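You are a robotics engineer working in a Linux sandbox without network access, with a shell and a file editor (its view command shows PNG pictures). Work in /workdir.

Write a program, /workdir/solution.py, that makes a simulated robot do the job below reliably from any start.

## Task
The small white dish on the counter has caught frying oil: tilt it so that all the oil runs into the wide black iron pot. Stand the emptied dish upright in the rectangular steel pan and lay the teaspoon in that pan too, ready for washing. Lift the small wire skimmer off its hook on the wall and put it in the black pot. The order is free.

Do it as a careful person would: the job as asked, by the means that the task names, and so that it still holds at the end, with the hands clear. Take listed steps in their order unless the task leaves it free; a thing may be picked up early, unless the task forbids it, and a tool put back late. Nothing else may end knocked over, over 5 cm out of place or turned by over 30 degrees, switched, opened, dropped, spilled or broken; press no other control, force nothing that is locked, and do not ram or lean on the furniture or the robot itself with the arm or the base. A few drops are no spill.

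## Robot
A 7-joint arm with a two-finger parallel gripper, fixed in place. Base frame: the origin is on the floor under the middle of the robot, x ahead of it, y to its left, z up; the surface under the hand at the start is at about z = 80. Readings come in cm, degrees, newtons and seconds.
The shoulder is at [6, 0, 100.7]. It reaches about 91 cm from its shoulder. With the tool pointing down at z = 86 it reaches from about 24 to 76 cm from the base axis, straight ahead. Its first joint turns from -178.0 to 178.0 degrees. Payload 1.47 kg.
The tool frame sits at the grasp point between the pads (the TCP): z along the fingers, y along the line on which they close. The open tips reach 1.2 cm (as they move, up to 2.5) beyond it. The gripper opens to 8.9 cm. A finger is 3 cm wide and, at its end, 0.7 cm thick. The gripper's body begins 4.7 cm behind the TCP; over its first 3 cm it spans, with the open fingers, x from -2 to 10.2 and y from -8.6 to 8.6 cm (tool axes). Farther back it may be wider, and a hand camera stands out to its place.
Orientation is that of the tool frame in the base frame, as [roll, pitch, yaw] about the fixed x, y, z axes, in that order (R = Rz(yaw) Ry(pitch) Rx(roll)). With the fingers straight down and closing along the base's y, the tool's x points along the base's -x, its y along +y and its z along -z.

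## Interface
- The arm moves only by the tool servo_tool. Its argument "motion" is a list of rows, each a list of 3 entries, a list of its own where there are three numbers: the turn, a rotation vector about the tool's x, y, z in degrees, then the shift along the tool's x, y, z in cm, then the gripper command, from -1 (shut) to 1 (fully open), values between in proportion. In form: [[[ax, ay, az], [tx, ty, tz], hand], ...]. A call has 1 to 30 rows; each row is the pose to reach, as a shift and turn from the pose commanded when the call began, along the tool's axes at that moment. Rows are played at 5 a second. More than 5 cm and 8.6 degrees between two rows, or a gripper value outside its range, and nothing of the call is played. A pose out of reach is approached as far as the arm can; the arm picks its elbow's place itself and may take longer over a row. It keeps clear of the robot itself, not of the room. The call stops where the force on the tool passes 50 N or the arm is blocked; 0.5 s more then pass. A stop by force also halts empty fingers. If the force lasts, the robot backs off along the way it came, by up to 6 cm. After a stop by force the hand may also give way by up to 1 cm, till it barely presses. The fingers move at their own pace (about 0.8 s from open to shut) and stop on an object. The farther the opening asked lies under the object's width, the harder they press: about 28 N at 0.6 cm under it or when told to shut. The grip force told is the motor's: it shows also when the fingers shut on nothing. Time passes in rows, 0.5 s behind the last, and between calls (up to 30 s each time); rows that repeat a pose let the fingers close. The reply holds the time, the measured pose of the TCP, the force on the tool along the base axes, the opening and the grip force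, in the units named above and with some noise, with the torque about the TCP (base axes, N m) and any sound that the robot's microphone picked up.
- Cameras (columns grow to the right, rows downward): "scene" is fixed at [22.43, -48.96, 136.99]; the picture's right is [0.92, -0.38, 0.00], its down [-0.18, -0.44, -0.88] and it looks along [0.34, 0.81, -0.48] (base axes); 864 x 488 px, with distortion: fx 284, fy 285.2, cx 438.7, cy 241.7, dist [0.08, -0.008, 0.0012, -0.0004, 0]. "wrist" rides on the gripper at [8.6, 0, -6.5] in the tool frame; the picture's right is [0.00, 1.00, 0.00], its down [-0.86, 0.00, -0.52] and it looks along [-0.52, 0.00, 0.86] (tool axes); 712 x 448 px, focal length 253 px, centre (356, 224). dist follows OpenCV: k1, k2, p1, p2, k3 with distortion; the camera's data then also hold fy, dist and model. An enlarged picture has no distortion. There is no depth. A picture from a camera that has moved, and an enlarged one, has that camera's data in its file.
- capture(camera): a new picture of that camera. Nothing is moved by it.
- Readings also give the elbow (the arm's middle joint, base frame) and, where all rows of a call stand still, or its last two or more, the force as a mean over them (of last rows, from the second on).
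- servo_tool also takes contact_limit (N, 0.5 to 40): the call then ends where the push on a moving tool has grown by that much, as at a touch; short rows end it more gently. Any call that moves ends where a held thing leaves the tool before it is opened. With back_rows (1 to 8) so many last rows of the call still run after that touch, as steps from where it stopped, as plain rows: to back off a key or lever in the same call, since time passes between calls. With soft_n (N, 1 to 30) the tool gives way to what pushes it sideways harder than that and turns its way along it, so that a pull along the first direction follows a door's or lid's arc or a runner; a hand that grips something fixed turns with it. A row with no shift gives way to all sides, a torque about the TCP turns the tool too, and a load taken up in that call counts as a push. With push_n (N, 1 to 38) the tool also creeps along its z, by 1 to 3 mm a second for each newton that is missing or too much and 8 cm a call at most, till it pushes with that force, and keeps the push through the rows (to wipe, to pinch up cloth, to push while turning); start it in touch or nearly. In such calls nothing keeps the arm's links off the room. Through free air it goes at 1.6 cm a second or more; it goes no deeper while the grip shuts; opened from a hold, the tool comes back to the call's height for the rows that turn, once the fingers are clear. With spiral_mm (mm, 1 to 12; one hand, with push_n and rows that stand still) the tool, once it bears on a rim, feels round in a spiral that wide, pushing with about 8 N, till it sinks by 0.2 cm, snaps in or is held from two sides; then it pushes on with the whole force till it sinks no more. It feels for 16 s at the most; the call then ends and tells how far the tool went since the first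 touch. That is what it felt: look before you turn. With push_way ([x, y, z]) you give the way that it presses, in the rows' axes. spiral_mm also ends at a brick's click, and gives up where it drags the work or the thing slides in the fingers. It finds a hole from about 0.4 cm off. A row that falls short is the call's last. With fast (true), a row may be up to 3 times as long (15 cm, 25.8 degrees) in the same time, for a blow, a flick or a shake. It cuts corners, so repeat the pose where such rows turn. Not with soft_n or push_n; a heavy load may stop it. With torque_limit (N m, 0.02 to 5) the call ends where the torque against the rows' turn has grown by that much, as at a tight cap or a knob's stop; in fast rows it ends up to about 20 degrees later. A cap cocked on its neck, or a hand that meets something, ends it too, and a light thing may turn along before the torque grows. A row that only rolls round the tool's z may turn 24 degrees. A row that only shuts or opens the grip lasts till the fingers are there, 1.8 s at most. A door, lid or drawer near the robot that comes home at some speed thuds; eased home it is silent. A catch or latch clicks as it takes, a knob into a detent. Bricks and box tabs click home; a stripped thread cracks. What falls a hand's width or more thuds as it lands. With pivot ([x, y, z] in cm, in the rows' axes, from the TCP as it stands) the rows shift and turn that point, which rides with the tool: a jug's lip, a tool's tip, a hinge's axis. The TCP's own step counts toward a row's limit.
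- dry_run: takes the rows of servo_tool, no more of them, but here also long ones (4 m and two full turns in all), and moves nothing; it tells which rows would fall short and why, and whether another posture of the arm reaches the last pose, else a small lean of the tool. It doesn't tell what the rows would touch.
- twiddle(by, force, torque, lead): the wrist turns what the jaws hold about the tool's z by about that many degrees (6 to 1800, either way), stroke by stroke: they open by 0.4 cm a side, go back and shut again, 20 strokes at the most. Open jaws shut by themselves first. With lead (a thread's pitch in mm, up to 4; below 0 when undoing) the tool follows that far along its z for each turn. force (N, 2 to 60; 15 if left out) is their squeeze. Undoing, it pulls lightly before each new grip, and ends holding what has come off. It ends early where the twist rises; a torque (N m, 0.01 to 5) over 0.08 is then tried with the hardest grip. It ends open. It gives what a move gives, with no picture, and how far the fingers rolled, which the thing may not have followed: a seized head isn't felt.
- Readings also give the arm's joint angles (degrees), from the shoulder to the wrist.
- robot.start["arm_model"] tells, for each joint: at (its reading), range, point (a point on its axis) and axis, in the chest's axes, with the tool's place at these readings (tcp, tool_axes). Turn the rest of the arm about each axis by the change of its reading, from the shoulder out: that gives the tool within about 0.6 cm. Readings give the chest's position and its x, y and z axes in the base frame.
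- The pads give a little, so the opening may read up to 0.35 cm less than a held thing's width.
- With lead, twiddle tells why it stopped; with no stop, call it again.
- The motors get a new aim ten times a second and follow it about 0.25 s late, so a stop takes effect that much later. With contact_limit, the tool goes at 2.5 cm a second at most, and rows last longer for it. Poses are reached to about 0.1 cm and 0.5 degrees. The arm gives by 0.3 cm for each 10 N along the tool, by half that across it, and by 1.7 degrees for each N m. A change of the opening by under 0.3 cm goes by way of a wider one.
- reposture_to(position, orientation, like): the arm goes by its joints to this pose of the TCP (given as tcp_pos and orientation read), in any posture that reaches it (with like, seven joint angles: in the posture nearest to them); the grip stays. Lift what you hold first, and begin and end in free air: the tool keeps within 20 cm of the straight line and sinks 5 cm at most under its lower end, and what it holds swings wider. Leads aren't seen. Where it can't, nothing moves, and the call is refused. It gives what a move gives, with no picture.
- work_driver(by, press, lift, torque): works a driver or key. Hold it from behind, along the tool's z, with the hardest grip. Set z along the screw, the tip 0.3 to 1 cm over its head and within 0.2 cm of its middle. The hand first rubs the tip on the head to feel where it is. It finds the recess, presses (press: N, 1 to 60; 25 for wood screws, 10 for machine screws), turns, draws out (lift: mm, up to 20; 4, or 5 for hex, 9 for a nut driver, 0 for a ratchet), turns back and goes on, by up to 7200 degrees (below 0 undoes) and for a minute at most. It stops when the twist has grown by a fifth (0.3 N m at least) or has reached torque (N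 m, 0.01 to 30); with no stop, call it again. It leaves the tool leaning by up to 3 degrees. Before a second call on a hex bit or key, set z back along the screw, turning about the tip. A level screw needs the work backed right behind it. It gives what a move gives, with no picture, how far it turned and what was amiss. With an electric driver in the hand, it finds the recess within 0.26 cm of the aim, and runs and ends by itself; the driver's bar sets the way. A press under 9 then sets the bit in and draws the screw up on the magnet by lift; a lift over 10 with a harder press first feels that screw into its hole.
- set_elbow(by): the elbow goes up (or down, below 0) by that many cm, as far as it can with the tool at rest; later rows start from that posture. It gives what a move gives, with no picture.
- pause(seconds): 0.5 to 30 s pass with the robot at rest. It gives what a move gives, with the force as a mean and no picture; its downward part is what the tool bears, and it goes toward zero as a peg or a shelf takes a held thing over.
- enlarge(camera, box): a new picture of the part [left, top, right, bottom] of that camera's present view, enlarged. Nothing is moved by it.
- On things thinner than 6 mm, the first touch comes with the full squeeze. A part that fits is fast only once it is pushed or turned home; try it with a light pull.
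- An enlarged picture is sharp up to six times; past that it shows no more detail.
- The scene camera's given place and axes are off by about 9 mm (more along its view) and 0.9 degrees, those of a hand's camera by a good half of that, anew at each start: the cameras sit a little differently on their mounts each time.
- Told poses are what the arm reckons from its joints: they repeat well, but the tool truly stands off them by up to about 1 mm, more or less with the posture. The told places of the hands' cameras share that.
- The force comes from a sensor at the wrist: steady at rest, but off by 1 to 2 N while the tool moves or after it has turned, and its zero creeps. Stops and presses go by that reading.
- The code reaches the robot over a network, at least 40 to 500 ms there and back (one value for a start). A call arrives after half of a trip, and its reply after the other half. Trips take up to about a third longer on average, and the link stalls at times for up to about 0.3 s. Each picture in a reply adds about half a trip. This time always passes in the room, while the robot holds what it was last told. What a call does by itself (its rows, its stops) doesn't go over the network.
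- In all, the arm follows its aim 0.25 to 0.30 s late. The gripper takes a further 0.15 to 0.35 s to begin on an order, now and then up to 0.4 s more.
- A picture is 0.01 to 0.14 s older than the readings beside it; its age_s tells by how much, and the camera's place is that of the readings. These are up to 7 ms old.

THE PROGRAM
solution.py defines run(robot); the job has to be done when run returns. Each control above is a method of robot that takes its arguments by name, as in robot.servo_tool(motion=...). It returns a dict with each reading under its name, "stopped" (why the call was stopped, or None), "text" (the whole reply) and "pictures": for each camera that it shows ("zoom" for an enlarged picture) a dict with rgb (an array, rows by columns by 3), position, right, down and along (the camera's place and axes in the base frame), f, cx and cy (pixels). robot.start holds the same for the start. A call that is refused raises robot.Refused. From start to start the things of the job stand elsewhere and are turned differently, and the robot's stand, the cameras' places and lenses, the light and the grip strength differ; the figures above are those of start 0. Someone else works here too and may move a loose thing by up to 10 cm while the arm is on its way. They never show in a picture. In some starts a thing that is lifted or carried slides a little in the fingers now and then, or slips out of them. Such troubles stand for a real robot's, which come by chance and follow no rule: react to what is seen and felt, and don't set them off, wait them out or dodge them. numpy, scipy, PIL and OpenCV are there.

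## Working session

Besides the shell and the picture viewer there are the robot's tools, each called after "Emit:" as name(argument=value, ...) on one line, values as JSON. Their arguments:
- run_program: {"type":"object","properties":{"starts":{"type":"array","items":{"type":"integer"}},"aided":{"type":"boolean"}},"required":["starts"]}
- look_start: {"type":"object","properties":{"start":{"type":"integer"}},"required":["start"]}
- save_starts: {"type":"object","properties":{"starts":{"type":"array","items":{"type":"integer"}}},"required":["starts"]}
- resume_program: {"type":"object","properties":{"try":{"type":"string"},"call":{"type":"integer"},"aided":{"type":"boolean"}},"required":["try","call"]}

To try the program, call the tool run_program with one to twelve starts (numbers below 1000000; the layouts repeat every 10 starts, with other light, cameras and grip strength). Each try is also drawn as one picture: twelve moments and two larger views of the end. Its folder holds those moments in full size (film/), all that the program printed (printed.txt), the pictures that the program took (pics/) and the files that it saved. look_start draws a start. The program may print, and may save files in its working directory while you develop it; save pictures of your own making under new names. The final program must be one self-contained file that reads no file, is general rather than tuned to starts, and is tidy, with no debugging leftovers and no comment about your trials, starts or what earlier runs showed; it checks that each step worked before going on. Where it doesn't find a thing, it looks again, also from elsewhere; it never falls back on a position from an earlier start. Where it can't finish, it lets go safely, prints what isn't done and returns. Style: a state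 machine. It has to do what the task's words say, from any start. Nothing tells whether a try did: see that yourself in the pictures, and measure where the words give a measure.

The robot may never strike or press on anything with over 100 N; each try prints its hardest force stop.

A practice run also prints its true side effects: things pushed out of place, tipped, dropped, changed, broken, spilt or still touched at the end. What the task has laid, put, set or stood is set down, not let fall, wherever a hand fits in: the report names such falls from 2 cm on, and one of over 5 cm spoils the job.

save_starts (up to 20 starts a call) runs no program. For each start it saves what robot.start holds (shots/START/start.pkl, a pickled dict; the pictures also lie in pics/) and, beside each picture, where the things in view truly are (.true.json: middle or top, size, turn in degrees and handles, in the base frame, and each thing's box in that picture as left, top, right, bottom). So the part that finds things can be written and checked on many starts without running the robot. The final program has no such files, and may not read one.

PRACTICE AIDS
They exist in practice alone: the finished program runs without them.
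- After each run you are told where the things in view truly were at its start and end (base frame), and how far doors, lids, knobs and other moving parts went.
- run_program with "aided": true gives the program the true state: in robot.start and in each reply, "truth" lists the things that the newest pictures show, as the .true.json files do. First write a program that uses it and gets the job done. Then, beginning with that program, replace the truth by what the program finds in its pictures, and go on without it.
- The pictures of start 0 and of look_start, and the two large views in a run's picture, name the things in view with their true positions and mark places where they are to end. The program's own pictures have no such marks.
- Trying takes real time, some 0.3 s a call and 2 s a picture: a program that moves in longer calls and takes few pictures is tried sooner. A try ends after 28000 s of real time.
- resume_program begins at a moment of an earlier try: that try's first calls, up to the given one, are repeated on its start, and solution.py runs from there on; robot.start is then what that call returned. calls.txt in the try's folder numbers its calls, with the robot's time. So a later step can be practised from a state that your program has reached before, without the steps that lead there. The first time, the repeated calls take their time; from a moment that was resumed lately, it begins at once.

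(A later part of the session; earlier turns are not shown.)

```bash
        """What each point asks of the edge field, given the tangents in the picture."""
        x, y = unit(tangents).T
        return np.where(self.undirected[:, None], [0, 0, 1], np.column_stack([y * y - x * x, -2 * x * y, 0 * x]))

    @staticmethod
    def rating(support):
        """Joins the parts' edge support to one figure, which is low if any part is missing."""
        return np.exp(np.log(np.maximum(support[:-1], 0) + 1e-3).mean(axis=0)) - 0.35 * support[-1]

    def support(self, views, pose):
        """For each part, the sum of its edge support and of its share in sight over the views."""
        points = from_pose(pose, [self.points, self.points + 0.05 * self.tangents])
        support, seen = 0, 0
        for view in views:
            pixels, onward = view.project(points)
            edges = sampled(view.edges, pixels[None])[0]
            support += self.weights @ (edges[:, :3] * self.wanted(onward - pixels)).sum(axis=1)
            seen += self.weights @ edges[:, 3]
        return support, seen

    def score(self, views, pose):
        support, seen = self.support(views, pose)
        return self.rating(support / np.maximum(seen, 0.6))

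    def refine(self, views, pose, free):
        """The best score near the pose, changing only these of its entries, and the pose that has it."""
        steps = np.diag(np.repeat([1, np.degrees(1 / self.radius)], 3))[list(free)]
        simplex = 0.25 * np.eye(len(free) + 1, len(free), -1)
        best = minimize(lambda change: -self.score(views, pose + change @ steps), simplex[0], method="Nelder-Mead",
                        options={"initial_simplex": simplex, "xatol": 0.01, "fatol": 0.001})
        return -best.fun, pose + best.x @ steps

    def candidates(self, views, plane, low, high, turns, count=8):
        """The likeliest poses with the thing's foot on a rectangle of the plane, at one of these turns."""
        cell, reach = self.spacing, int(self.radius / self.spacing) + 2
        xs, ys = (first + cell * np.arange(-reach, int((last - first) / cell) + reach + 1, 0.5) for first, last in zip(low, high))
        grid = from_pose(plane, np.dstack(np.meshgrid(xs, ys, np.median(self.points[:, 2]))))
        field, visible = 0, 0
        for view in views:
            pixels = view.project(grid)
            clear = sampled(view.clear, pixels).astype(np.float32)[..., None]
            field += edge_field(sampled(view.rgb, pixels, cv2.BORDER_REPLICATE)) * clear
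            visible += clear
        layers = cv2.split(cv2.pyrDown(field / np.maximum(visible, len(views) / 2)))
        maps = []
        for turn in turns:
            turned = axes_of(make_pose(UP, turn))[:2]
            columns, rows = np.round(turned @ self.points.T / cell).astype(int) + reach
            support = []
            for weights in self.weights:
                stamps = np.zeros((2 * reach + 1, 2 * reach + 1, 3), np.float32)
                np.add.at(stamps, (rows, columns), self.wanted(self.tangents @ turned.T) * weights[:, None])
                support.append(sum(cv2.matchTemplate(layer, stamp, cv2.TM_CCORR)
                                   for layer, stamp in zip(layers, cv2.split(stamps)) if stamp.any()))
            maps.append(self.rating(support))
        best, best_turn = np.max(maps, axis=0), np.argmax(maps, axis=0)
        peaks = np.argwhere((best == cv2.dilate(best, np.ones((5, 5)))) & (best > 0.02))
        return [make_pose(from_pose(plane, [low[0] + column * cell, low[1] + row * cell, 0]),
                          plane[3] + turns[best_turn[row, column]], *plane[4:])
                for row, column in sorted(peaks, key=lambda peak: -best[tuple(peak)])[:count]]


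EOF
cat > dev/p4_models.py <<'EOF'
# ---------------------------------------------------------------- shapes of the kitchen and its things

def both_sides(*points):
    return [np.array(points), np.array(points) * [1, -1, 1]]


def pan_sides(inset):
    length, width = PAN_HALF - [PAN_CORNER, inset]
    return both_sides((-length, width, PAN_HEIGHT), (length, width, PAN_HEIGHT))


def pan_ends(inset):
    corner = circle(PAN_CORNER - inset, 8, 90) + [*(PAN_HALF - PAN_CORNER), PAN_HEIGHT]
    return [line * [side, 1, 1] for side in (1, -1) for line in both_sides(corner[0] * [1, 0, 1], *corner)]


# The kitchen's own frame has its origin on the counter, under the shelf's front corner on the
# fryers' side. Its x runs toward the wall and its y along the shelf.
FIXTURES = {
    "shelf": ((0, 0, SHELF_HEIGHT - 1.6), (SHELF_DEPTH, SHELF_LENGTH, SHELF_HEIGHT)),
    "near leg": ((0, 0, 0), (2.7, 2.7, SHELF_HEIGHT)),
    "far leg": ((0, SHELF_LENGTH - 2.7, 0), (2.7, SHELF_LENGTH, SHELF_HEIGHT)),
    "things on the shelf": ((10, 20, SHELF_HEIGHT), (SHELF_DEPTH, SHELF_LENGTH, SHELF_HEIGHT + 12)),
    "wall under the window": ((SHELF_DEPTH, -200, -80), (99, 200, 33)),
    "wall beside the window": ((SHELF_DEPTH, 16.4, -80), (99, 200, 200)),
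    "window": ((SHELF_DEPTH + 4.5, -200, -80), (99, 200, 200)),
    "hood": ((11, -200, 74), (99, 30, 200)),
    "supply box": ((19, -60, 0), (99, -7, 16)),
    "fryer backs": ((10, -200, 0), (99, COUNTER_END, 14)),
    "fryer covers": ((COUNTER_FRONT, -200, -80), (99, COUNTER_END, 2)),
    "fryer handles": ((-22, -200, 0), (-12, COUNTER_END - 10, 6.5)),
}
SHELF_CORNERS = np.array([(1, 0, 1), (0, 0, 1), (0, 1, 1), (1, 1, 1), (1, 0, 1)]) * [SHELF_DEPTH, SHELF_LENGTH, SHELF_HEIGHT]
SHELF_EDGES = [[edge] for edge in itertools.pairwise(SHELF_CORNERS)]
COUNTER_EDGES = [[(COUNTER_FRONT, COUNTER_END, 0), (COUNTER_FRONT, SHELF_LENGTH, 0)],
                 [(COUNTER_FRONT, COUNTER_END, 1.1), (0, COUNTER_END, 1.1)]]

# The spoon's x points to its bowl, and the skimmer's to its hanging loop.
SPOON_BOWL = [circle(1, 24) * [2.3, 1.42, 0] + [4.7, 0, 0.95]]
SPOON_HANDLE = both_sides((-7, 0, 0.2), *np.linspace((-6.7, 0.42, 0.25), (2.3, 0.2, 1.05), 7))
SKIMMER_RING = [circle(5.2, 36) - [6.5, 0, 0]]
SKIMMER_ROD = both_sides(*np.linspace((-1.3, 0.38, 0), (7.3, 0.38, 0), 6))
SKIMMER_LOOP = both_sides((7.3, 0.1, 0), (9.35, 1.4, 0), (11.8, 1.4, 0))

OUTLINES = {
    "shelf": Outline(*SHELF_EDGES, spacing=0.8, sure=0.2, turns=range(-90, 91, 2)),
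    "kitchen": Outline(*SHELF_EDGES, COUNTER_EDGES, spacing=0.8, sure=0.22),
    "dish": Outline([circle(4.28, 48) + 2.85 * UP], spacing=0.25, sure=0.32, calm=[circle(2, 24) + 2 * UP]),
    "pot": Outline([circle(13.8, 72) + 9.5 * UP], spacing=0.5, sure=0.26),
    "pan": Outline(pan_ends(0) + pan_ends(PAN_FLANGE), pan_sides(0) + pan_sides(PAN_FLANGE),
                   spacing=0.4, sure=0.36, turns=range(0, 180, 4)),
    "spoon": Outline(SPOON_BOWL, SPOON_HANDLE, spacing=0.25, sure=0.23, turns=range(0, 360, 4),
                     busy=[circle(1, 24) * [1.7, 0.8, 0] + [4.7, 0, 0.7]],
                     calm=both_sides((-7.8, 0, 0.2), (-7.2, 1.1, 0.2), (1.7, 1, 1), (3.5, 2.1, 1), (6, 2, 1), (7.8, 0.3, 1))),
    "skimmer": Outline(SKIMMER_RING, SKIMMER_ROD, SKIMMER_LOOP, spacing=0.25, sure=0.24, turns=range(0, 360, 3)),
}
BODIES = {
    "shelf": block((0, SHELF_DEPTH, 0, SHELF_LENGTH, SHELF_HEIGHT - 1.6), (0, SHELF_DEPTH, 0, SHELF_LENGTH, SHELF_HEIGHT), 2),
    "dish": np.vstack([circle(DISH_RADIUS, 16) + DISH_HEIGHT * UP, circle(2.5, 8)]),
    "spoon": np.vstack(SPOON_BOWL + SPOON_HANDLE),
    "skimmer": np.vstack(SKIMMER_RING + SKIMMER_ROD + SKIMMER_LOOP),
}


EOF
cat > dev/p5_eyes.py <<'EOF'
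# ---------------------------------------------------------------- finding things

def best_of(rated):
    return max(rated, key=lambda entry: entry[0], default=(0.0, None))


class Eyes:
    """Finds things in the hand camera's pictures and enters their places in the room."""

    def __init__(self, arm, room):
        self.arm, self.room = arm, room
        self.mount = np.zeros(6)

    def view_of(self, reply, with_load=True):
        clouds = finger_skins(self.arm.width) + (self.arm.load if with_load else [])
        return View(reply["pictures"]["wrist"], self.mount, [from_pose(self.arm.pose, cloud) for cloud in clouds])

    def capture(self, with_load=True):
        return self.view_of(self.arm.robot.capture(camera="wrist"), with_load)

    def calibrate(self, views):
        """Gauges the camera's mount and returns the views corrected for it."""
        self.mount = camera_mount(views)
        return [dataclasses.replace(view, mount=self.mount) for view in views]

    def find_kitchen(self, views):
        shelf, kitchen = OUTLINES["shelf"], OUTLINES["kitchen"]
        poses = shelf.candidates(views, make_pose(COUNTER_Z * UP), (0, -70), (90, 70), shelf.turns)
        score, pose = best_of(kitchen.refine(views, pose, (0, 1, 3)) for pose in poses)
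        if score < kitchen.sure:
            raise StepFailed("the shelf and the counter's edges are not to be seen")
        self.room.kitchen = pose

    def find_timer(self, views):
        """The timer is no part of the job, but it stands tall enough to be in the way. Its top is a red disc."""
        steps = np.arange(COUNTER_FRONT, SHELF_DEPTH, 0.4), np.arange(COUNTER_END, SHELF_LENGTH, 0.4), TIMER_HEIGHT
        grid = from_pose(self.room.kitchen, np.dstack(np.meshgrid(*steps)))
        disc = cv2.getStructuringElement(cv2.MORPH_ELLIPSE, (15, 15)).astype(float)
        for view in views:
            colours = sampled(view.rgb, view.project(grid)).astype(float)
            red = colours[..., 0] > np.maximum(1.7 * colours[..., 1:].max(axis=2), 70)
            cover = cv2.filter2D(red.astype(float), -1, disc / disc.sum())
            if cover.max() > 0.8 and view.origin[2] > COUNTER_Z + 20:
                top = grid[np.unravel_index(cv2.blur(cover, (5, 5)).argmax(), cover.shape)]
                self.room.places["timer"] = make_pose(top - TIMER_HEIGHT * UP)

    def suited(self, views, point):
        """The views made ready for a thing at this point: coarser from close by, and with the shelf in front."""
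        under_shelf = point[2] < COUNTER_Z + SHELF_HEIGHT - 2
        shelf = [from_pose(self.room.kitchen, BODIES["shelf"])] if under_shelf else []
        return [dataclasses.replace(view, blockers=view.blockers + shelf, scale=0.5 if gap(view.origin, point) < 17 else 1.0)
                for view in views]

    def fit(self, name, views, pose):
        """Refines a pose in the ways in which the thing is free to lie."""
        if name in ("dish", "spoon"):
            pose = at_height(pose, self.room.floor_under(pose[:3]))
        free = {"dish": (0, 1), "pot": (0, 1), "pan": (0, 1, 3), "spoon": (0, 1, 3), "skimmer": (0, 1, 2, 3, 4)}[name]
        return OUTLINES[name].refine(views, pose, (0, 1, 2) if is_hanging(pose) else free)

    def haunts(self, name):
        """The heights over the counter where the thing may lie, each with a rectangle in the kitchen's frame."""
        counter = (COUNTER_FRONT, COUNTER_END + 2), (SHELF_DEPTH, SHELF_LENGTH - 10)
        if name != "skimmer":
            return [(0, *counter)]
        return [(0.6, *counter), (POT_HEIGHT / 2, *counter), (SHELF_HEIGHT + 0.6, (0, 0), (SHELF_DEPTH, SHELF_LENGTH))]

    def search(self, name, views, near=None):
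        """The best score and pose of the thing lying within a hand's length of that point, or anywhere."""
        outline, kitchen, rated = OUTLINES[name], self.room.kitchen, []
        for height, low, high in self.haunts(name):
            plane = shifted(kitchen, height * UP)
            if near is not None:
                middle = to_pose(kitchen, near[:3])[:2]
                low, high = np.clip([middle - 14, middle + 14], low, high)
            ready = self.suited(views, plane if near is None else at_height(near, plane[2]))
            poses = outline.candidates(ready, plane, low, high, outline.turns, 30)
            if name in BODIES:
                poses = [pose for pose in poses if self.room.clearance([pose], BODIES[name], BODIES) > -0.7]
            rated += [self.fit(name, ready, pose) for pose in poses[:8]]
        return best_of(rated)

    def search_wall(self, views):
        wall = make_pose(from_pose(self.room.kitchen, [SHELF_DEPTH, 0, 0]), self.room.kitchen[3], 90)
        poses = OUTLINES["skimmer"].candidates(views, wall, (SHELF_HEIGHT + 10, -60), (75, 60), [0])
        return best_of(self.fit("skimmer", views, pose) for pose in poses)

    def accept(self, name, score, pose):
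        """Enters the pose if the score is good enough, and tells whether it was."""
        if score >= OUTLINES[name].sure:
            self.room.places[name] = pose
        return score >= OUTLINES[name].sure

    def follow(self, name, view):
        """Finds a known thing again, where it was or else nearby, and tells whether that worked."""
        last, sure = self.room.places[name], OUTLINES[name].sure
        score, pose = self.fit(name, self.suited([view], last), last)
        if score < sure and not is_hanging(last):
            rival_score, rival = self.search(name, [view], last)
            if rival_score > score + 0.05 and self.accept(name, rival_score, rival):
                return True
        return self.accept(name, 1.7 * score, pose)

    def review(self, view):
        """Follows the things that the view should show. Returns for each of them whether it was found."""
        self.find_timer([view])
        found = {}
        for name in ("pot", "pan", "dish", "spoon", "skimmer"):
            place = self.room.places.get(name)
            if place is not None and self.suited([view], place)[0].share_seen(from_pose(place, OUTLINES[name].points)) > 0.45:
                found[name] = self.follow(name, view)
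        return found

    def regauge_load(self):
        """Finds how the held thing now sits between the pads, and returns the view."""
        arm, outline = self.arm, OUTLINES[self.arm.held]
        view = dataclasses.replace(self.capture(with_load=False), scale=0.5)

        def slid(slide):
            return composed(make_pose((slide[0], 0, slide[1]), 0, 15 * slide[2]), arm.held_pose)

        def rating(slide):
            support, seen = outline.support([view], composed(arm.pose, slid(slide)))
            return support[:-1].sum() / max(seen[:-1].sum(), 0.3) - 0.02 * np.linalg.norm(slide)

        coarse = max(itertools.product(np.arange(-1.5, 1.6, 0.25), np.arange(-1.5, 0.6, 0.25), np.arange(-1, 1.1, 0.5)), key=rating)
        fine = minimize(lambda slide: -rating(slide), coarse, method="Nelder-Mead",
                        options={"initial_simplex": coarse + 0.15 * np.eye(4, 3, -1), "xatol": 0.01, "fatol": 0.001})
        if -fine.fun > max(outline.sure, rating(np.zeros(3)) + 0.08):
            arm.held_pose = slid(fine.x)
        return view

    @staticmethod
    def sees_oil(view, dish):
        """Whether the dish's bottom is in sight and much more yellow than its rim."""
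        def yellowness(points):
            red, green, blue = sampled(view.rgb, view.project(from_pose(dish, points[None])))[0].T + 5.0
            return np.median(1 - 2 * blue / (red + green))

        bottom = np.vstack([circle(radius, 24) for radius in (0.5, 1, 1.5)]) + UP
        looks_in = unit(to_pose(dish, view.origin))[2] > 0.7
        return looks_in and yellowness(bottom) - yellowness(circle(4, 48) + 2.9 * UP) > 0.12


EOF
cat > dev/p6_job.py <<'EOF'
# ---------------------------------------------------------------- the job

class State(enum.Enum):
    """Each state is carried out by the method of Job that has its name."""

    SURVEY = enum.auto()
    CHOOSE = enum.auto()
    PICK_DISH = enum.auto()
    POUR = enum.auto()
    PLACE_DISH = enum.auto()
    PICK_SPOON = enum.auto()
    PLACE_SPOON = enum.auto()
    PICK_SKIMMER = enum.auto()
    UNHOOK_SKIMMER = enum.auto()
    PLACE_SKIMMER = enum.auto()
    INSPECT = enum.auto()
    RECOVER = enum.auto()
    PUT_ASIDE = enum.auto()
    FINISH = enum.auto()
    DONE = enum.auto()


DESTINATIONS = {"dish": "pan", "spoon": "pan", "skimmer": "pot"}
PICK_STATES = {"dish": State.PICK_DISH, "spoon": State.PICK_SPOON, "skimmer": State.PICK_SKIMMER}
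TRIES = 6

# Places of the camera from the shoulder, with the hand's heading and lean. They differ widely in
# their turn, which is what gauging the camera needs, and together they cover the counter.
OVERVIEWS = [((34, -8, 27), -75, 35), ((36, -3, 33), -25, 65), ((36, 4, 27), 25, 60), ((32, 9, 32), 75, 35),
             ((26, 12, 25), 40, 40), ((36, 0, 23), 0, 30)]


class Job:
    def __init__(self, robot):
        self.robot = robot
        self.arm, self.room = Arm(robot), Room()
        self.planner, self.eyes = Planner(self.arm, self.room), Eyes(self.arm, self.room)
        self.overviews = [self.eyes.view_of(robot.start)]
        self.subject = "survey"
        self.failures = collections.Counter()
        self.failed_state = None
        self.way_out = []
        self.hints = {}
        self.poured = False
        self.inspected = False

    def run(self):
        state = State.SURVEY
        while state is not State.DONE and self.failures.total() < 5 * TRIES:
            try:
                state = getattr(self, state.name.lower())()
            except (StepFailed, self.robot.Refused) as trouble:
                print(f"{state.name}: {trouble}")
                if isinstance(trouble, Slipped):
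                    self.hints[trouble.name] = at_height(self.arm.pose, self.room.floor_under(self.arm.pose[:3]))
                if state is not State.RECOVER:
                    self.failed_state = state
                self.failures[self.subject] += 1
                state = State.RECOVER
        if self.arm.held:
            self.let_go()
        missing = [f"the {name} was not seen in the {vessel}" for name, vessel in DESTINATIONS.items()
                   if not self.room.holds(vessel, name)] + ([] if self.poured else ["the oil is not poured"])
        print("Not done: " + "; ".join(missing) if missing else "The job is done.")

    # ------------------------------------------------------------ states

    def survey(self):
        """Looks the counter over, gauges the camera, and finds the furniture and the things."""
        fresh = self.look_around((0, 30, -30)[self.failures["survey"] % 3])
        self.overviews = self.eyes.calibrate(self.overviews + fresh)
        self.eyes.find_kitchen(self.overviews)
        self.eyes.find_timer(self.overviews)
        for name in ("pot", "pan", "dish", "spoon"):
            self.eyes.accept(name, *self.eyes.search(name, self.overviews[-len(fresh):]))
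        return State.CHOOSE

    def choose(self):
        for name, vessel in DESTINATIONS.items():
            done = self.room.holds(vessel, name) and (name != "dish" or self.poured)
            if not done and self.failures[name] < TRIES:
                self.subject, self.inspected = name, False
                return PICK_STATES[name]
        self.subject = "end"
        return State.FINISH if self.inspected else State.INSPECT

    def pick_dish(self):
        """Takes the dish across its rim, from outside, so that the fingers stay out of the oil."""
        dish = self.look_at("dish")
        middle, skin, options = dish[:3] + (DISH_HEIGHT - 0.3) * UP, hand_skin(FULL_OPENING), []
        for (lean, cost), turn in itertools.product(((30, 0), (42, 0.1), (18, 0.3), (-20, 0.4), (-28, 0.4)), range(-170, 171, 10)):
            grasp = make_pose(middle, azimuth(middle) + turn, lean)
            entry = shifted(grasp, -2.5 * np.sign(lean) * direction(grasp[3]))
            options += self.planner.descents(cost, [shifted(entry, 4 * UP), entry, grasp], skin, ["dish"], enough=2)
        outer, above, entry, grasp = self.approach("take the dish", options, skin, ["dish"])
        for pose in (entry, grasp):
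            self.check_unmoved("dish")
            if self.arm.feel(shifted(pose, self.room.places["dish"][:3] - dish[:3])):
                raise StepFailed("the fingers met something beside the dish")
        self.check_unmoved("dish")
        self.arm.grip("dish", make_pose(self.room.places["dish"][:3], grasp[3]), 7.9, 8.7)
        del self.room.places["dish"]
        self.arm.move(shifted(self.arm.pose, 2 * UP), above, outer, speed=6)
        self.way_out = []
        return State.PLACE_DISH if self.poured else State.POUR

    def pour(self):
        """Tilts the dish slowly about its lip, low over the middle of the pot, and lets it drain."""
        pot = self.look_at("pot")
        self.eyes.regauge_load()
        level = -self.arm.held_pose[4]
        side = np.sign(level)
        lip = from_pose(self.arm.held_pose, [side * DISH_RADIUS, 0, DISH_HEIGHT])
        skin, options = self.arm.skin, []
        for turn, height, most in itertools.product(range(-165, 166, 15), (9, 11, 13, 15), (105, 90)):
            heading = azimuth(pot) + turn
            target = pot[:3] + height * UP - 2 * side * direction(heading)
            route = [pose_putting(lip, target + max(2 - tilt / 22, 0) * UP, heading, level - side * tilt)
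                     for tilt in range(0, most + 1, 15)]
            clear = self.room.clearance(route, skin)
            if clear > 1.5:
                strain = self.planner.strain(route[0]) + self.planner.strain(route[-1])
                options.append((height / 10 - most / 30 + strain - min(clear, 3) / 5, [shifted(route[0], 4 * UP), *route]))
        outer, *route = self.approach("pour", options)
        self.check_unmoved("pot")
        self.way_out = [route[0], outer]
        self.arm.move(*route[1:], turn_rate=18)
        self.arm.wait(6)
        self.arm.move(*route[::-1], outer)
        self.way_out = []
        view = self.eyes.regauge_load()
        if self.eyes.sees_oil(view, composed(self.arm.pose, self.arm.held_pose)):
            raise StepFailed("there is still oil in the dish")
        self.poured = True
        return State.PLACE_DISH

    def place_dish(self):
        """Stands the dish at one end of the pan, which leaves room for the spoon."""
        pan = self.look_at("pan")
        self.eyes.regauge_load()
        targets = []
        for along, heading, tilt in itertools.product((-6.4, -5.2, 5.2, 6.4), range(0, 360, 10), (0, -7, 7)):
            target = make_pose(from_pose(pan, [along, 0, VESSEL_FLOOR]), heading, tilt)
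            on_spoon = self.room.clearance([target], BODIES["dish"], ["pan"]) < 0
            targets.append((abs(tilt) / 10 - 0.4 * abs(along) + 3 * on_spoon, target))
        return self.set_down(targets, "pan")

    def pick_spoon(self):
        self.look_at("spoon")
        self.pick_up_lying("spoon", along=0.3, least=0.45, most=0.9)
        return State.PLACE_SPOON

    def place_spoon(self):
        """Lays the spoon where it is farthest from the pan's walls and from the dish."""
        pan = self.look_at("pan")
        self.eyes.regauge_load()
        spots = np.array(list(itertools.product(np.arange(-4, 4.1, 0.5), np.arange(-3, 3.1, 0.5), [VESSEL_FLOOR])))
        floor, targets = PAN_HALF - 2.7, []
        dish = to_pose(pan, self.room.places["dish"][:3])[:2] if self.room.holds("pan", "dish") else (6.4, 0)
        for turn in range(0, 360, 6):
            points = (from_pose(make_pose(np.zeros(3), turn), BODIES["spoon"]) + spots[:, None])[..., :2]
            margins = np.minimum(-box_distance(points, -floor, floor), np.linalg.norm(points - dish, axis=2) - DISH_RADIUS).min(axis=1)
            targets += [(-min(margins[index], 1.2), make_pose(from_pose(pan, spots[index]), pan[3] + turn))
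                        for index in np.argsort(-margins)[:5] if margins[index] > -0.5]
        return self.set_down(targets, "pan")

    def pick_skimmer(self):
        if is_hanging(self.look_at("skimmer")):
            return State.UNHOOK_SKIMMER
        self.pick_up_lying("skimmer", along=1.5, least=0.5, most=1.1)
        return State.PLACE_SKIMMER

    def unhook_skimmer(self):
        """Takes the rod just above the basket, lifts the loop over the hook's tip and draws it off."""
        arm, skimmer = self.arm, self.room.places["skimmer"]
        heading, skin = azimuth(skimmer), hand_skin(4.4)
        self.go_home(heading)
        lift, pull = 1.8 * UP, -4.5 * self.room.to_wall
        options = []
        for lean in (90, 98, 106):
            grasp = pose_putting(-UP, skimmer[:3] + UP, heading, lean)
            shifts = -19 * direction(heading), -7 * direction(heading), 0, lift, lift + pull
            options.append((lean / 100, [shifted(grasp, shift) for shift in shifts]))
        far, near, grasp, _, _ = self.approach("take the skimmer", options, skin, ["skimmer"])
        self.check_unmoved("skimmer")
        grasp = shifted(grasp, self.room.places["skimmer"][:3] - skimmer[:3])
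        arm.set_opening(4.4)
        if arm.feel(grasp, force=5):
            raise StepFailed("the fingers met something beside the skimmer")
        arm.grip("skimmer", self.room.places["skimmer"], 0.5, 1.1)
        del self.room.places["skimmer"]
        for more in (0, 0.5, 1):
            arm.feel(shifted(grasp, lift + more * UP), force=5)
            if not arm.feel(shifted(arm.pose, pull), force=4):
                break
        else:
            arm.feel(shifted(grasp, lift), force=5)
            arm.feel(grasp, force=5)
            arm.set_opening(4.4)
            raise StepFailed("the skimmer does not come off its hook")
        arm.move(make_pose(far[:3] - 4 * UP, heading, 45))
        self.way_out = []
        return State.PLACE_SKIMMER

    def place_skimmer(self):
        """Lays the skimmer across the inside of the pot, where its ends meet the sloping wall."""
        pot = self.look_at("pot")
        self.eyes.regauge_load()
        targets = [(0, make_pose(pot[:3] + 0.4 * direction(heading) + 4.5 * UP, heading, 5)) for heading in range(0, 360, 15)]
        return self.set_down(targets, "pot")

    def inspect(self):
        """A last look at all that should be done by now."""
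        self.inspected = True
        for name, vessel in DESTINATIONS.items():
            if self.room.holds(vessel, name):
                self.look_at(name)
            if name == "dish" and self.room.holds(vessel, name):
                self.poured &= not self.eyes.sees_oil(self.eyes.capture(), self.room.places[name])
        return State.CHOOSE

    def recover(self):
        """Backs out into free air and takes a fresh posture."""
        self.back_out()
        if self.room.kitchen is None:
            return State.SURVEY if self.failures["survey"] < 3 else State.DONE
        if self.arm.held:
            return self.failed_state if self.failures[self.subject] < TRIES else State.PUT_ASIDE
        self.arm.set_opening(FULL_OPENING)
        self.go_home(azimuth(self.arm.pose))
        return State.CHOOSE

    def put_aside(self):
        """Gives the held thing up and sets it down on a free part of the counter."""
        targets = []
        for x, y, turn in itertools.product(range(-26, -5, 4), range(-24, 33, 4), range(0, 360, 45)):
            target = make_pose(from_pose(self.room.kitchen, [x, y, 0]), turn)
            clear = self.room.clearance([shifted(target, 2 * UP)], BODIES[self.arm.held])
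            if clear > 1 and self.room.floor_under(target[:3]) == COUNTER_Z:
                targets.append((gap(target, self.arm.pose) / 50 - min(clear, 3), target))
        return self.set_down(targets, None)

    def finish(self):
        self.go_home(self.room.kitchen[3])
        return State.DONE

    # ------------------------------------------------------------ moving

    def travel(self, *route):
        if self.arm.held == "dish" and not self.poured:
            self.arm.move(*route, speed=10, turn_rate=25)
        else:
            self.arm.move(*route)

    def go_home(self, heading):
        self.travel(*self.planner.way_to(home_pose(heading), self.arm.skin))
        self.arm.take_home_posture(heading)

    def approach(self, purpose, options, skin=None, ignore=()):
        """Chooses a route, goes as far as its second pose, and returns the route."""
        way, route = self.planner.choose(purpose, options, skin, ignore)
        self.way_out = [route[1], route[0]]
        self.travel(*way, route[1])
        return route

    def back_out(self):
        way, self.way_out = self.way_out, []
        self.arm.move(*[pose for pose in way if gap(pose, way[-1]) <= gap(self.arm.pose, way[-1])], speed=6)

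    def let_go(self):
        """The last resort: lowers the held thing on to what is below, and takes the hand away."""
        start = self.arm.pose
        with contextlib.suppress(StepFailed, self.robot.Refused):
            self.arm.feel(at_height(start, COUNTER_Z))
            self.arm.set_opening(FULL_OPENING)
            self.arm.move(start, speed=6)

    # ------------------------------------------------------------ looking

    def look_around(self, heading):
        if self.room.kitchen is None:
            self.arm.take_home_posture(heading)
        else:
            self.go_home(heading)
        views = []
        for place, turn, lean in OVERVIEWS:
            self.arm.move(pose_putting(CAMERA_IN_HAND, from_pose(make_pose(SHOULDER, heading), place), heading + turn, lean))
            views.append(self.eyes.capture())
        return views

    def view_from_above(self, target, distance, earlier):
        """A view of the target, clear of fingers and load, from another side than the earlier views."""
        arm, skin, options = self.arm, self.arm.skin, []
        leans = [-arm.held_pose[4]] if arm.held == "dish" else [15, 25, 40]
        for lean, turn in itertools.product(leans, range(-165, 166, 15)):
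            heading = azimuth(target) + turn
            ray = -axes_of(make_pose(target[:3], heading, lean - 11))[:, 2]
            camera = target[:3] - distance * ray
            pose = pose_putting(CAMERA_IN_HAND, camera, heading, lean)
            glare = max(-ray @ self.room.to_wall, 0)
            sight = to_pose(self.room.kitchen, np.linspace(target[:3], camera, 20))
            hidden = max(4 - box_distance(sight, *FIXTURES["shelf"]).min(), 0)
            repeated = sum(max(1 - gap(camera, view.origin) / 12, 0) for view in earlier)
            if self.room.clearance([pose], skin) > 2.5:
                cost = self.planner.strain(pose) + abs(heading - arm.pose[3]) / 300 + lean / 200
                options.append((cost + 2 * glare + hidden / 2 + 3 * repeated, [pose]))
        self.travel(*self.planner.choose("get a view", options)[0])
        return self.eyes.capture()

    def view_of_wall(self, sideways):
        heading = self.room.kitchen[3]
        reach = to_pose(make_pose(SHOULDER, heading), from_pose(self.room.kitchen, [SHELF_DEPTH, 0, 0]))[0]
        camera = from_pose(make_pose(SHOULDER, heading), [reach - 38, sideways, 36])
        options = [(lean / 100, [pose_putting(CAMERA_IN_HAND, camera, azimuth(camera), lean)]) for lean in (100, 110)]
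        self.travel(*self.planner.choose("see the wall", options)[0])
        return self.eyes.capture()

    def look_at(self, name):
        """Finds the thing afresh and returns its place: first near where it should be, then everywhere."""
        eyes, places = self.eyes, self.room.places
        near = self.hints.pop(name, places.get(name))
        views = []
        while near is not None and not is_hanging(near) and len(views) < 3:
            views.append(self.view_from_above(near, 38 if name in ("pot", "pan", "skimmer") else 29, views))
            if eyes.review(views[-1]).get(name) or eyes.accept(name, *eyes.search(name, views, near)):
                return places[name]
        places.pop(name, None)
        if name == "skimmer":
            self.go_home(self.room.kitchen[3])
            for sideways in (0, 10, -10):
                if eyes.accept(name, *eyes.search_wall([self.view_of_wall(sideways)])):
                    return places[name]
        for x, y in ((-20, -12), (-22, 22), (4, 14), (2, -14)):
            views.append(self.view_from_above(from_pose(self.room.kitchen, [x, y, 0]), 42, []))
            eyes.review(views[-1])
        if not eyes.accept(name, *eyes.search(name, views[-4:])):
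            raise StepFailed(f"the {name} is nowhere to be seen")
        return places[name]

    def check_unmoved(self, name):
        """Looks from where the hand is, and fails if the thing is gone or anything has been moved."""
        before = dict(self.room.places)
        found = self.eyes.review(self.eyes.capture())
        if not found.get(name, True):
            raise StepFailed(f"the {name} is not where it was")
        for other in found:
            if gap(self.room.places[other], before[other]) > (1 if other == name else 2):
                raise StepFailed(f"the {other} has moved")

    # ------------------------------------------------------------ taking and leaving

    def pick_up_lying(self, name, along, least, most):
        """Takes a thing by its handle, that far from its middle, with the finger tips just off the surface."""
        arm, opening = self.arm, 3.0

        def grasp_with(turn, lean):
            place = self.room.places[name]
            spot = from_pose(place, [along, 0, 0])
            spot[2] = max(self.room.floor_under(spot), spot[2] - 1.5)
            lowest = np.array([-1.5 * np.sign(lean), 0, -tip_reach(opening)])
            return untwisted(pose_putting(lowest, spot - np.sign(lean) * direction(place[3] + turn), place[3] + turn, lean))

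        skin, options = hand_skin(opening), []
        for turn, lean in itertools.product((0, 180), (0, 20, -20, 40)):
            grasp = grasp_with(turn, lean)
            options += self.planner.descents(abs(lean) / 40, [shifted(grasp, 5 * UP), grasp], skin, [name], enough=1.4)
        arm.set_opening(opening)
        grasp = self.approach(f"take the {name}", options, skin, [name])[-1]
        turn, lean = grasp[3] - self.room.places[name][3], grasp[4]
        for height in (2, 0.6):
            self.check_unmoved(name)
            if arm.feel(shifted(grasp_with(turn, lean), height * UP)):
                raise StepFailed(f"the fingers met something above the {name}")
        self.check_unmoved(name)
        if arm.feel(shifted(arm.pose, -1.2 * UP), speed=1, force=2.5):
            arm.move(shifted(arm.pose, 0.2 * UP))
        arm.grip(name, self.room.places[name], least, most)
        del self.room.places[name]
        self.back_out()

    def set_down(self, targets, vessel):
        """Lowers the held thing at the best of the (cost, pose) targets till it touches, and lets go."""
        arm, name = self.arm, self.arm.held
        opening = min(arm.width + 1.4, FULL_OPENING)
        skin, options = hand_skin(opening), []
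        for cost, target in targets:
            pose = arm.pose_setting(target)
            options += self.planner.descents(cost, [shifted(pose, 6.5 * UP), pose], skin, (), enough=1.2)
        pose = self.approach(f"set the {name} down", options, skin)[-1]
        self.check_unmoved(vessel)
        if arm.feel(shifted(pose, 1.8 * UP)):
            raise StepFailed(f"the {name} met something before it was down")
        self.check_unmoved(vessel)
        if not arm.feel(shifted(pose, -2 * UP), speed=1.2, force=2.5):
            raise StepFailed(f"nothing bears the {name}")
        self.hints[name] = composed(arm.pose, arm.held_pose)
        arm.set_opening(opening)
        self.back_out()
        arm.set_opening(FULL_OPENING)
        self.look_at(name)
        if vessel and not self.room.holds(vessel, name):
            raise StepFailed(f"the {name} has not come to rest in the {vessel}")
        return State.CHOOSE


def run(robot):
    Job(robot).run()
EOF
python3 - <<'EOF'
s=open('/workdir/dev/p1_head.py').read()
s=s.replace("import dataclasses","import collections\nimport contextlib\nimport dataclasses")
s=s.replace("def shifted(","def is_hanging(pose):\n    return pose[4] == 90\n\n\ndef shifted(")
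open('/workdir/dev/p1_head.py','w').write(s)
EOF
cat > dev/dbg.py <<'EOF'


# ---- development logging
import pickle,time,sys as _sys
np.set_printoptions(precision=2,suppress=True,linewidth=200)
NAMES={'dip dish':'dish','iron pot':'pot','steel pan':'pan','teaspoon':'spoon','small skimmer':'skimmer','skimmer':'big','kitchen timer':'timer'}
_out=open('log.txt','w'); _print=print
def print(*a,show=True):
    _print(*a,file=_out,flush=True)
    if show: _print(*a)
def log(*a): print(*a,show=False)
class Log:
    def __init__(s,robot): s.r=robot; s.start=robot.start; s.Refused=robot.Refused; s.n=0; s.prev={}; s.truth=robot.start.get('truth') or []; s.job=None; s.rel=None; s.t=0
    def __getattr__(s,name):
        def call(**kw):
            r=getattr(s.r,name)(**kw); s.n+=1; s.t=r.get('time_s',s.t); held=s.job.arm.held
            if name=='dry_run' and 'would fall short' in r: log('  #',s.n,'DRY',r['text'][:150].replace('\n',' '))
            if r.get('stopped') or 'heard' in r['text']: log('  #',s.n,name,str(r.get('stopped'))[:40],r.get('tcp_pos'),r.get('gripper_width'),r.get('contact_force'),[l for l in r['text'].split('\n') if 'heard' in l])
            if not held: s.rel=None
            if r.get('truth'):
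                s.truth=r['truth']
                for t in r['truth']:
                    n=NAMES.get(t['name'],t['name']); c=np.array(t['centre'])
                    if n==held and 'tcp_pos' in r:
                        R=Rotation.from_euler('xyz',r['orientation'],degrees=True).as_matrix(); rel=R.T@(c-r['tcp_pos'])*HAND_TO_TOOL
                        if s.rel is None or np.linalg.norm(rel-s.rel)>.25: log('  #',s.n,'in hand' if s.rel is None else 'SLID',n,rel,'tilt',t['tilt'],'at',c,'w',r['gripper_width'],'t',r['time_s']); s.rel=rel
                    elif n!=held and n in s.prev and np.linalg.norm(c-s.prev[n])>.25: log('  #',s.n,name,'MOVED',n,s.prev[n],c,t.get('yaw'),t.get('tilt'),'tcp',r.get('tcp_pos'),r.get('time_s'))
                    s.prev[n]=c
            return r
        return call
def run(robot):
    T0=time.time(); R=Log(robot); shots=[]; cur=['']
    def wrap(cls,name,after=None,before=None):
        f=getattr(cls,name)
        def g(self,*a,**k):
            b=before(self,*a,**k) if before else None
            r=f(self,*a,**k)
            if after: after(self,r,b,*a,**k)
            return r
        setattr(cls,name,g)
    def enter(n):
        def f(self): cur[0]=n; log('==',n,'#',R.n,'t',R.t,'cpu %.0f'%time.process_time(),self.arm.joints.round())
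        return f
    for st in State:
        if st is not State.DONE: wrap(Job,st.name.lower(),before=enter(st.name))
    def shot(self,v,b,*a,**k):
        w={k:x for k,x in v.picture.items() if k!='rgb'}; who=_sys._getframe(2).f_code.co_name
        shots.append(dict(tag=cur[0]+' '+who,n=R.n,pic=w,pose=self.arm.pose.copy(),opening=self.arm.width,places={k:x.copy() for k,x in self.room.places.items()},kitchen=self.room.kitchen,truth=R.truth,mount=self.mount,blockers=v.blockers,held=self.arm.held,held_pose=self.arm.held_pose)); pickle.dump(shots,open('shots.pkl','wb'))
        log('  pic #',R.n,who,self.arm.pose.round(1))
    wrap(Eyes,'capture',shot)
    def err(name,pose):
        t=[t for t in R.truth if NAMES.get(t['name'])==name]
        return '' if not t or pose is None else 'err %s'%(pose[:2]-t[0]['centre'][:2])
    def acc(self,r,b,name,score,pose):
        who=_sys._getframe(2).f_code.co_name; log('     ',who,name,'%.2f'%score,'ok' if r else 'NO',None if pose is None else pose.round(1),err(name,pose))
    wrap(Eyes,'accept',acc)
    wrap(Eyes,'find_kitchen',lambda s,r,b,*a:log('      mount',s.mount,'kitchen',s.room.kitchen))
    wrap(Eyes,'regauge_load',lambda s,r,b:log('      regauge',b,'->',s.arm.held_pose if s.arm.held_pose is not b else 'same','centre',from_pose(s.arm.held_pose,{'dish':1.5,'spoon':.7,'skimmer':.3}[s.arm.held]*UP)),lambda s:s.arm.held_pose)
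    wrap(Planner,'choose',lambda s,r,b,purpose,o,*a:log('  plan',purpose,len(o),r[1][-1].round(1),'z',r[0][1][2].round(1),'cpu %.1f'%(time.process_time()-b)),lambda *a:time.process_time())
    wrap(Arm,'grip',lambda s,r,b,*a:log('  grip',s.held,s.width,s.held_pose))
    R.job=Job(R); R.job.run()
    log('END t',R.t,'calls',R.n,'cpu %.0f wall %.0f'%(time.process_time(),time.time()-T0))
EOF
cat > dev/build.sh <<'EOF'
cd /workdir/dev; cat p1_head.py p3_see.py p4_models.py p2_arm.py p5_eyes.py p6_job.py > final.py
if [ "$1" = dbg ]; then cat final.py dbg.py > ../solution.py; else cp final.py ../solution.py; fi
python3 -c "import runpy; runpy.run_path('final.py')" && wc -l final.py
EOF
bash dev/build.sh dbg
cat > /tmp/e.py <<'EOF'
import sys; sys.path.insert(0,'/workdir/dev')
from data import *
from final import *
import time
np.set_printoptions(precision=2,suppress=True,linewidth=200)
class R: start=pickle.load(open('shots/12/start.pkl','rb')); Refused=KeyError
j=Job(R); print(j.arm.pose)
V=[View(s['pic'],np.zeros(6),[from_pose(np.r_[s['pose'],0],f) for f in finger_skins(8.9)]) for s in shots('runs/007_start12','survey')]
j.look_around=lambda h:V
t=time.time(); j.survey(); print(time.time()-t,j.eyes.mount,j.room.kitchen,j.room.places)
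EOF
python3 /tmp/e.py
```

```text
1308 final.py
[ 32.28  -4.57 123.01 179.9   -0.1   -0.1 ]
12.589070796966553 [-0.4  -0.05  0.05  0.07 -0.11 -0.55] [59.31 12.15 80.   -0.07  0.    0.  ] {'timer': array([ 32.48, -10.62,  80.  ,   0.  ,   0.  ,   0.  ]), 'pot': array([60.66, -2.46, 80.  , -0.07,  0.  ,  0.  ]), 'pan': array([ 49.1 ,  37.58,  80.  , 167.24,   0.  ,   0.  ]), 'spoon': array([ 28.4 ,  21.91,  80.  , 107.48,   0.  ,   0.  ])}
```

Emit:
run_program(starts=[0,2,3,9], aided=true)

```text
start 0: the program ran to its end; ended at 280 s after 138 calls; force stops 0; side effects: none; picture: runs/008_start0/film.png
truly, at the start (base frame, cm): dip dish middle [47.0, 20.0, 81.5], turned -90.0 degrees; iron pot middle [60.5, 2.5, 84.8], turned 0.0 degrees; steel pan middle [41.8, 39.0, 82.0], turned -25.0 degrees; teaspoon middle [31.8, 12.1, 80.7], turned -10.0 degrees; small skimmer middle [84.1, 25.0, 130.6], turned -90.0 degrees; dial middle [32.0, -6.0, 84.8], turned to 0.0 degrees (shut 0.0, open 355.0); kitchen timer middle [32.0, -6.0, 81.7], turned -90.0 degrees
truly, at the end (base frame, cm): dip dish middle [46.9, 36.9, 81.9], turned 23.0 degrees; iron pot middle [52.6, 1.3, 84.8], turned -4.0 degrees; steel pan middle [41.8, 39.0, 82.0], turned -25.0 degrees; teaspoon middle [38.5, 40.7, 81.1], turned -169.0 degrees; small skimmer middle [53.1, 1.1, 84.7], turned -91.0 degrees; dial middle [32.0, -6.0, 84.8], turned to 0.0 degrees (shut 0.0, open 355.0); kitchen timer middle [32.0, -6.0, 81.7], turned -90.0 degrees
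truly, parts that move: dial turns from 0 (shut) to 355 (open) degrees: 0 at the start, 0 to 0 on the way, 0 at the end; left fryer power button slides from 0 (shut) to 4 (open) mm: -0 at the start, -0 to -0 on the way, -0 at the end
PLACE_SKIMMER: the spoon has moved
The job is done.

start 2: the program ran to its end; ended at 286 s after 174 calls; force stops 0; side effects: none; picture: runs/008_start2/film.png
truly, at the start (base frame, cm): dip dish middle [27.2, 7.3, 81.5], turned -126.0 degrees; iron pot middle [60.5, -2.5, 84.8], turned 0.0 degrees; steel pan middle [48.9, 37.6, 82.0], turned -13.0 degrees; teaspoon middle [28.2, 21.7, 80.7], turned 107.0 degrees; small skimmer middle [84.1, 20.0, 130.6], turned -90.0 degrees; dial middle [32.0, -11.0, 84.8], turned to 0.0 degrees (shut 0.0, open 355.0); kitchen timer middle [32.0, -11.0, 81.7], turned -90.0 degrees
truly, at the end (base frame, cm): dip dish middle [43.9, 38.8, 81.9], turned 94.0 degrees; iron pot middle [60.5, -2.5, 84.8], turned 0.0 degrees; steel pan middle [48.9, 37.6, 82.0], turned -13.0 degrees; teaspoon middle [52.3, 37.0, 81.1], turned 125.0 degrees; small skimmer middle [60.8, -2.6, 84.4], turned -90.0 degrees; dial middle [32.0, -11.0, 84.8], turned to 0.0 degrees (shut 0.0, open 355.0); kitchen timer middle [32.0, -11.0, 81.7], turned -90.0 degrees
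truly, parts that move: dial turns from 0 (shut) to 355 (open) degrees: 0 at the start, 0 to 0 on the way, 0 at the end
PLACE_SKIMMER: the skimmer met something before it was down
PLACE_SKIMMER: the skimmer met something before it was down
PLACE_SKIMMER: the spoon has moved
PLACE_SKIMMER: the spoon has moved
The job is done.

start 3: the program ran to its end; ended at 317 s after 179 calls; force stops 0; side effects: none; picture: runs/008_start3/film.png
truly, at the start (base frame, cm): dip dish middle [47.0, 5.0, 81.5], turned -90.0 degrees; iron pot middle [60.5, -12.5, 84.8], turned 0.0 degrees; steel pan middle [37.6, 24.6, 82.0], turned -1.0 degrees; teaspoon middle [28.4, -3.9, 80.7], turned 20.0 degrees; small skimmer middle [84.1, 10.0, 130.6], turned -90.0 degrees; dial middle [32.0, -21.0, 84.8], turned to 0.0 degrees (shut 0.0, open 355.0)
truly, at the end (base frame, cm): dip dish middle [32.1, 25.0, 81.9], turned 106.0 degrees; iron pot middle [60.5, -12.5, 84.8], turned 0.0 degrees; steel pan middle [37.6, 24.6, 82.0], turned -1.0 degrees; teaspoon middle [41.0, 24.7, 81.1], turned 34.0 degrees; small skimmer middle [61.0, -12.6, 84.8], turned -105.0 degrees; dial middle [32.0, -21.0, 84.8], turned to 0.0 degrees (shut 0.0, open 355.0)
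truly, parts that move: dial turns from 0 (shut) to 355 (open) degrees: 0 at the start, 0 to 0 on the way, 0 at the end
POUR: the dish has slipped out of the fingers
The job is done.

start 9: the program ran to its end; ended at 327 s after 185 calls; force stops 0; side effects: none; picture: runs/008_start9/film.png
truly, at the start (base frame, cm): dip dish middle [55.9, 25.4, 81.5], turned -2.0 degrees; iron pot middle [60.5, -7.5, 84.8], turned 0.0 degrees; steel pan middle [35.7, 26.7, 82.0], turned 5.0 degrees; teaspoon middle [36.5, 8.2, 80.7], turned 60.0 degrees; small skimmer middle [84.1, 15.0, 130.6], turned -90.0 degrees; dial middle [32.0, -16.0, 84.8], turned to 0.0 degrees (shut 0.0, open 355.0)
truly, at the end (base frame, cm): dip dish middle [55.9, 25.4, 81.5], turned -2.0 degrees; iron pot middle [60.5, -7.5, 84.8], turned 0.0 degrees; steel pan middle [35.7, 26.7, 82.0], turned 5.0 degrees; teaspoon middle [32.3, 26.4, 81.1], turned 31.0 degrees; small skimmer middle [60.7, -7.5, 84.6], turned -105.0 degrees; dial middle [32.0, -16.0, 84.8], turned to 0.0 degrees (shut 0.0, open 355.0); kitchen timer middle [32.0, -16.0, 81.7], turned -90.0 degrees
truly, parts that move: dial turns from 0 (shut) to 355 (open) degrees: 0 at the start, 0 to 0 on the way, 0 at the end
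PICK_DISH: the dish is not where it was
PICK_DISH: the dish is not where it was
PICK_DISH: the dish is not where it was
PICK_DISH: the dish is not where it was
PICK_DISH: the dish is not where it was
PICK_DISH: the dish is not where it was
Not done: the dish was not seen in the pan; the oil is not poured
```

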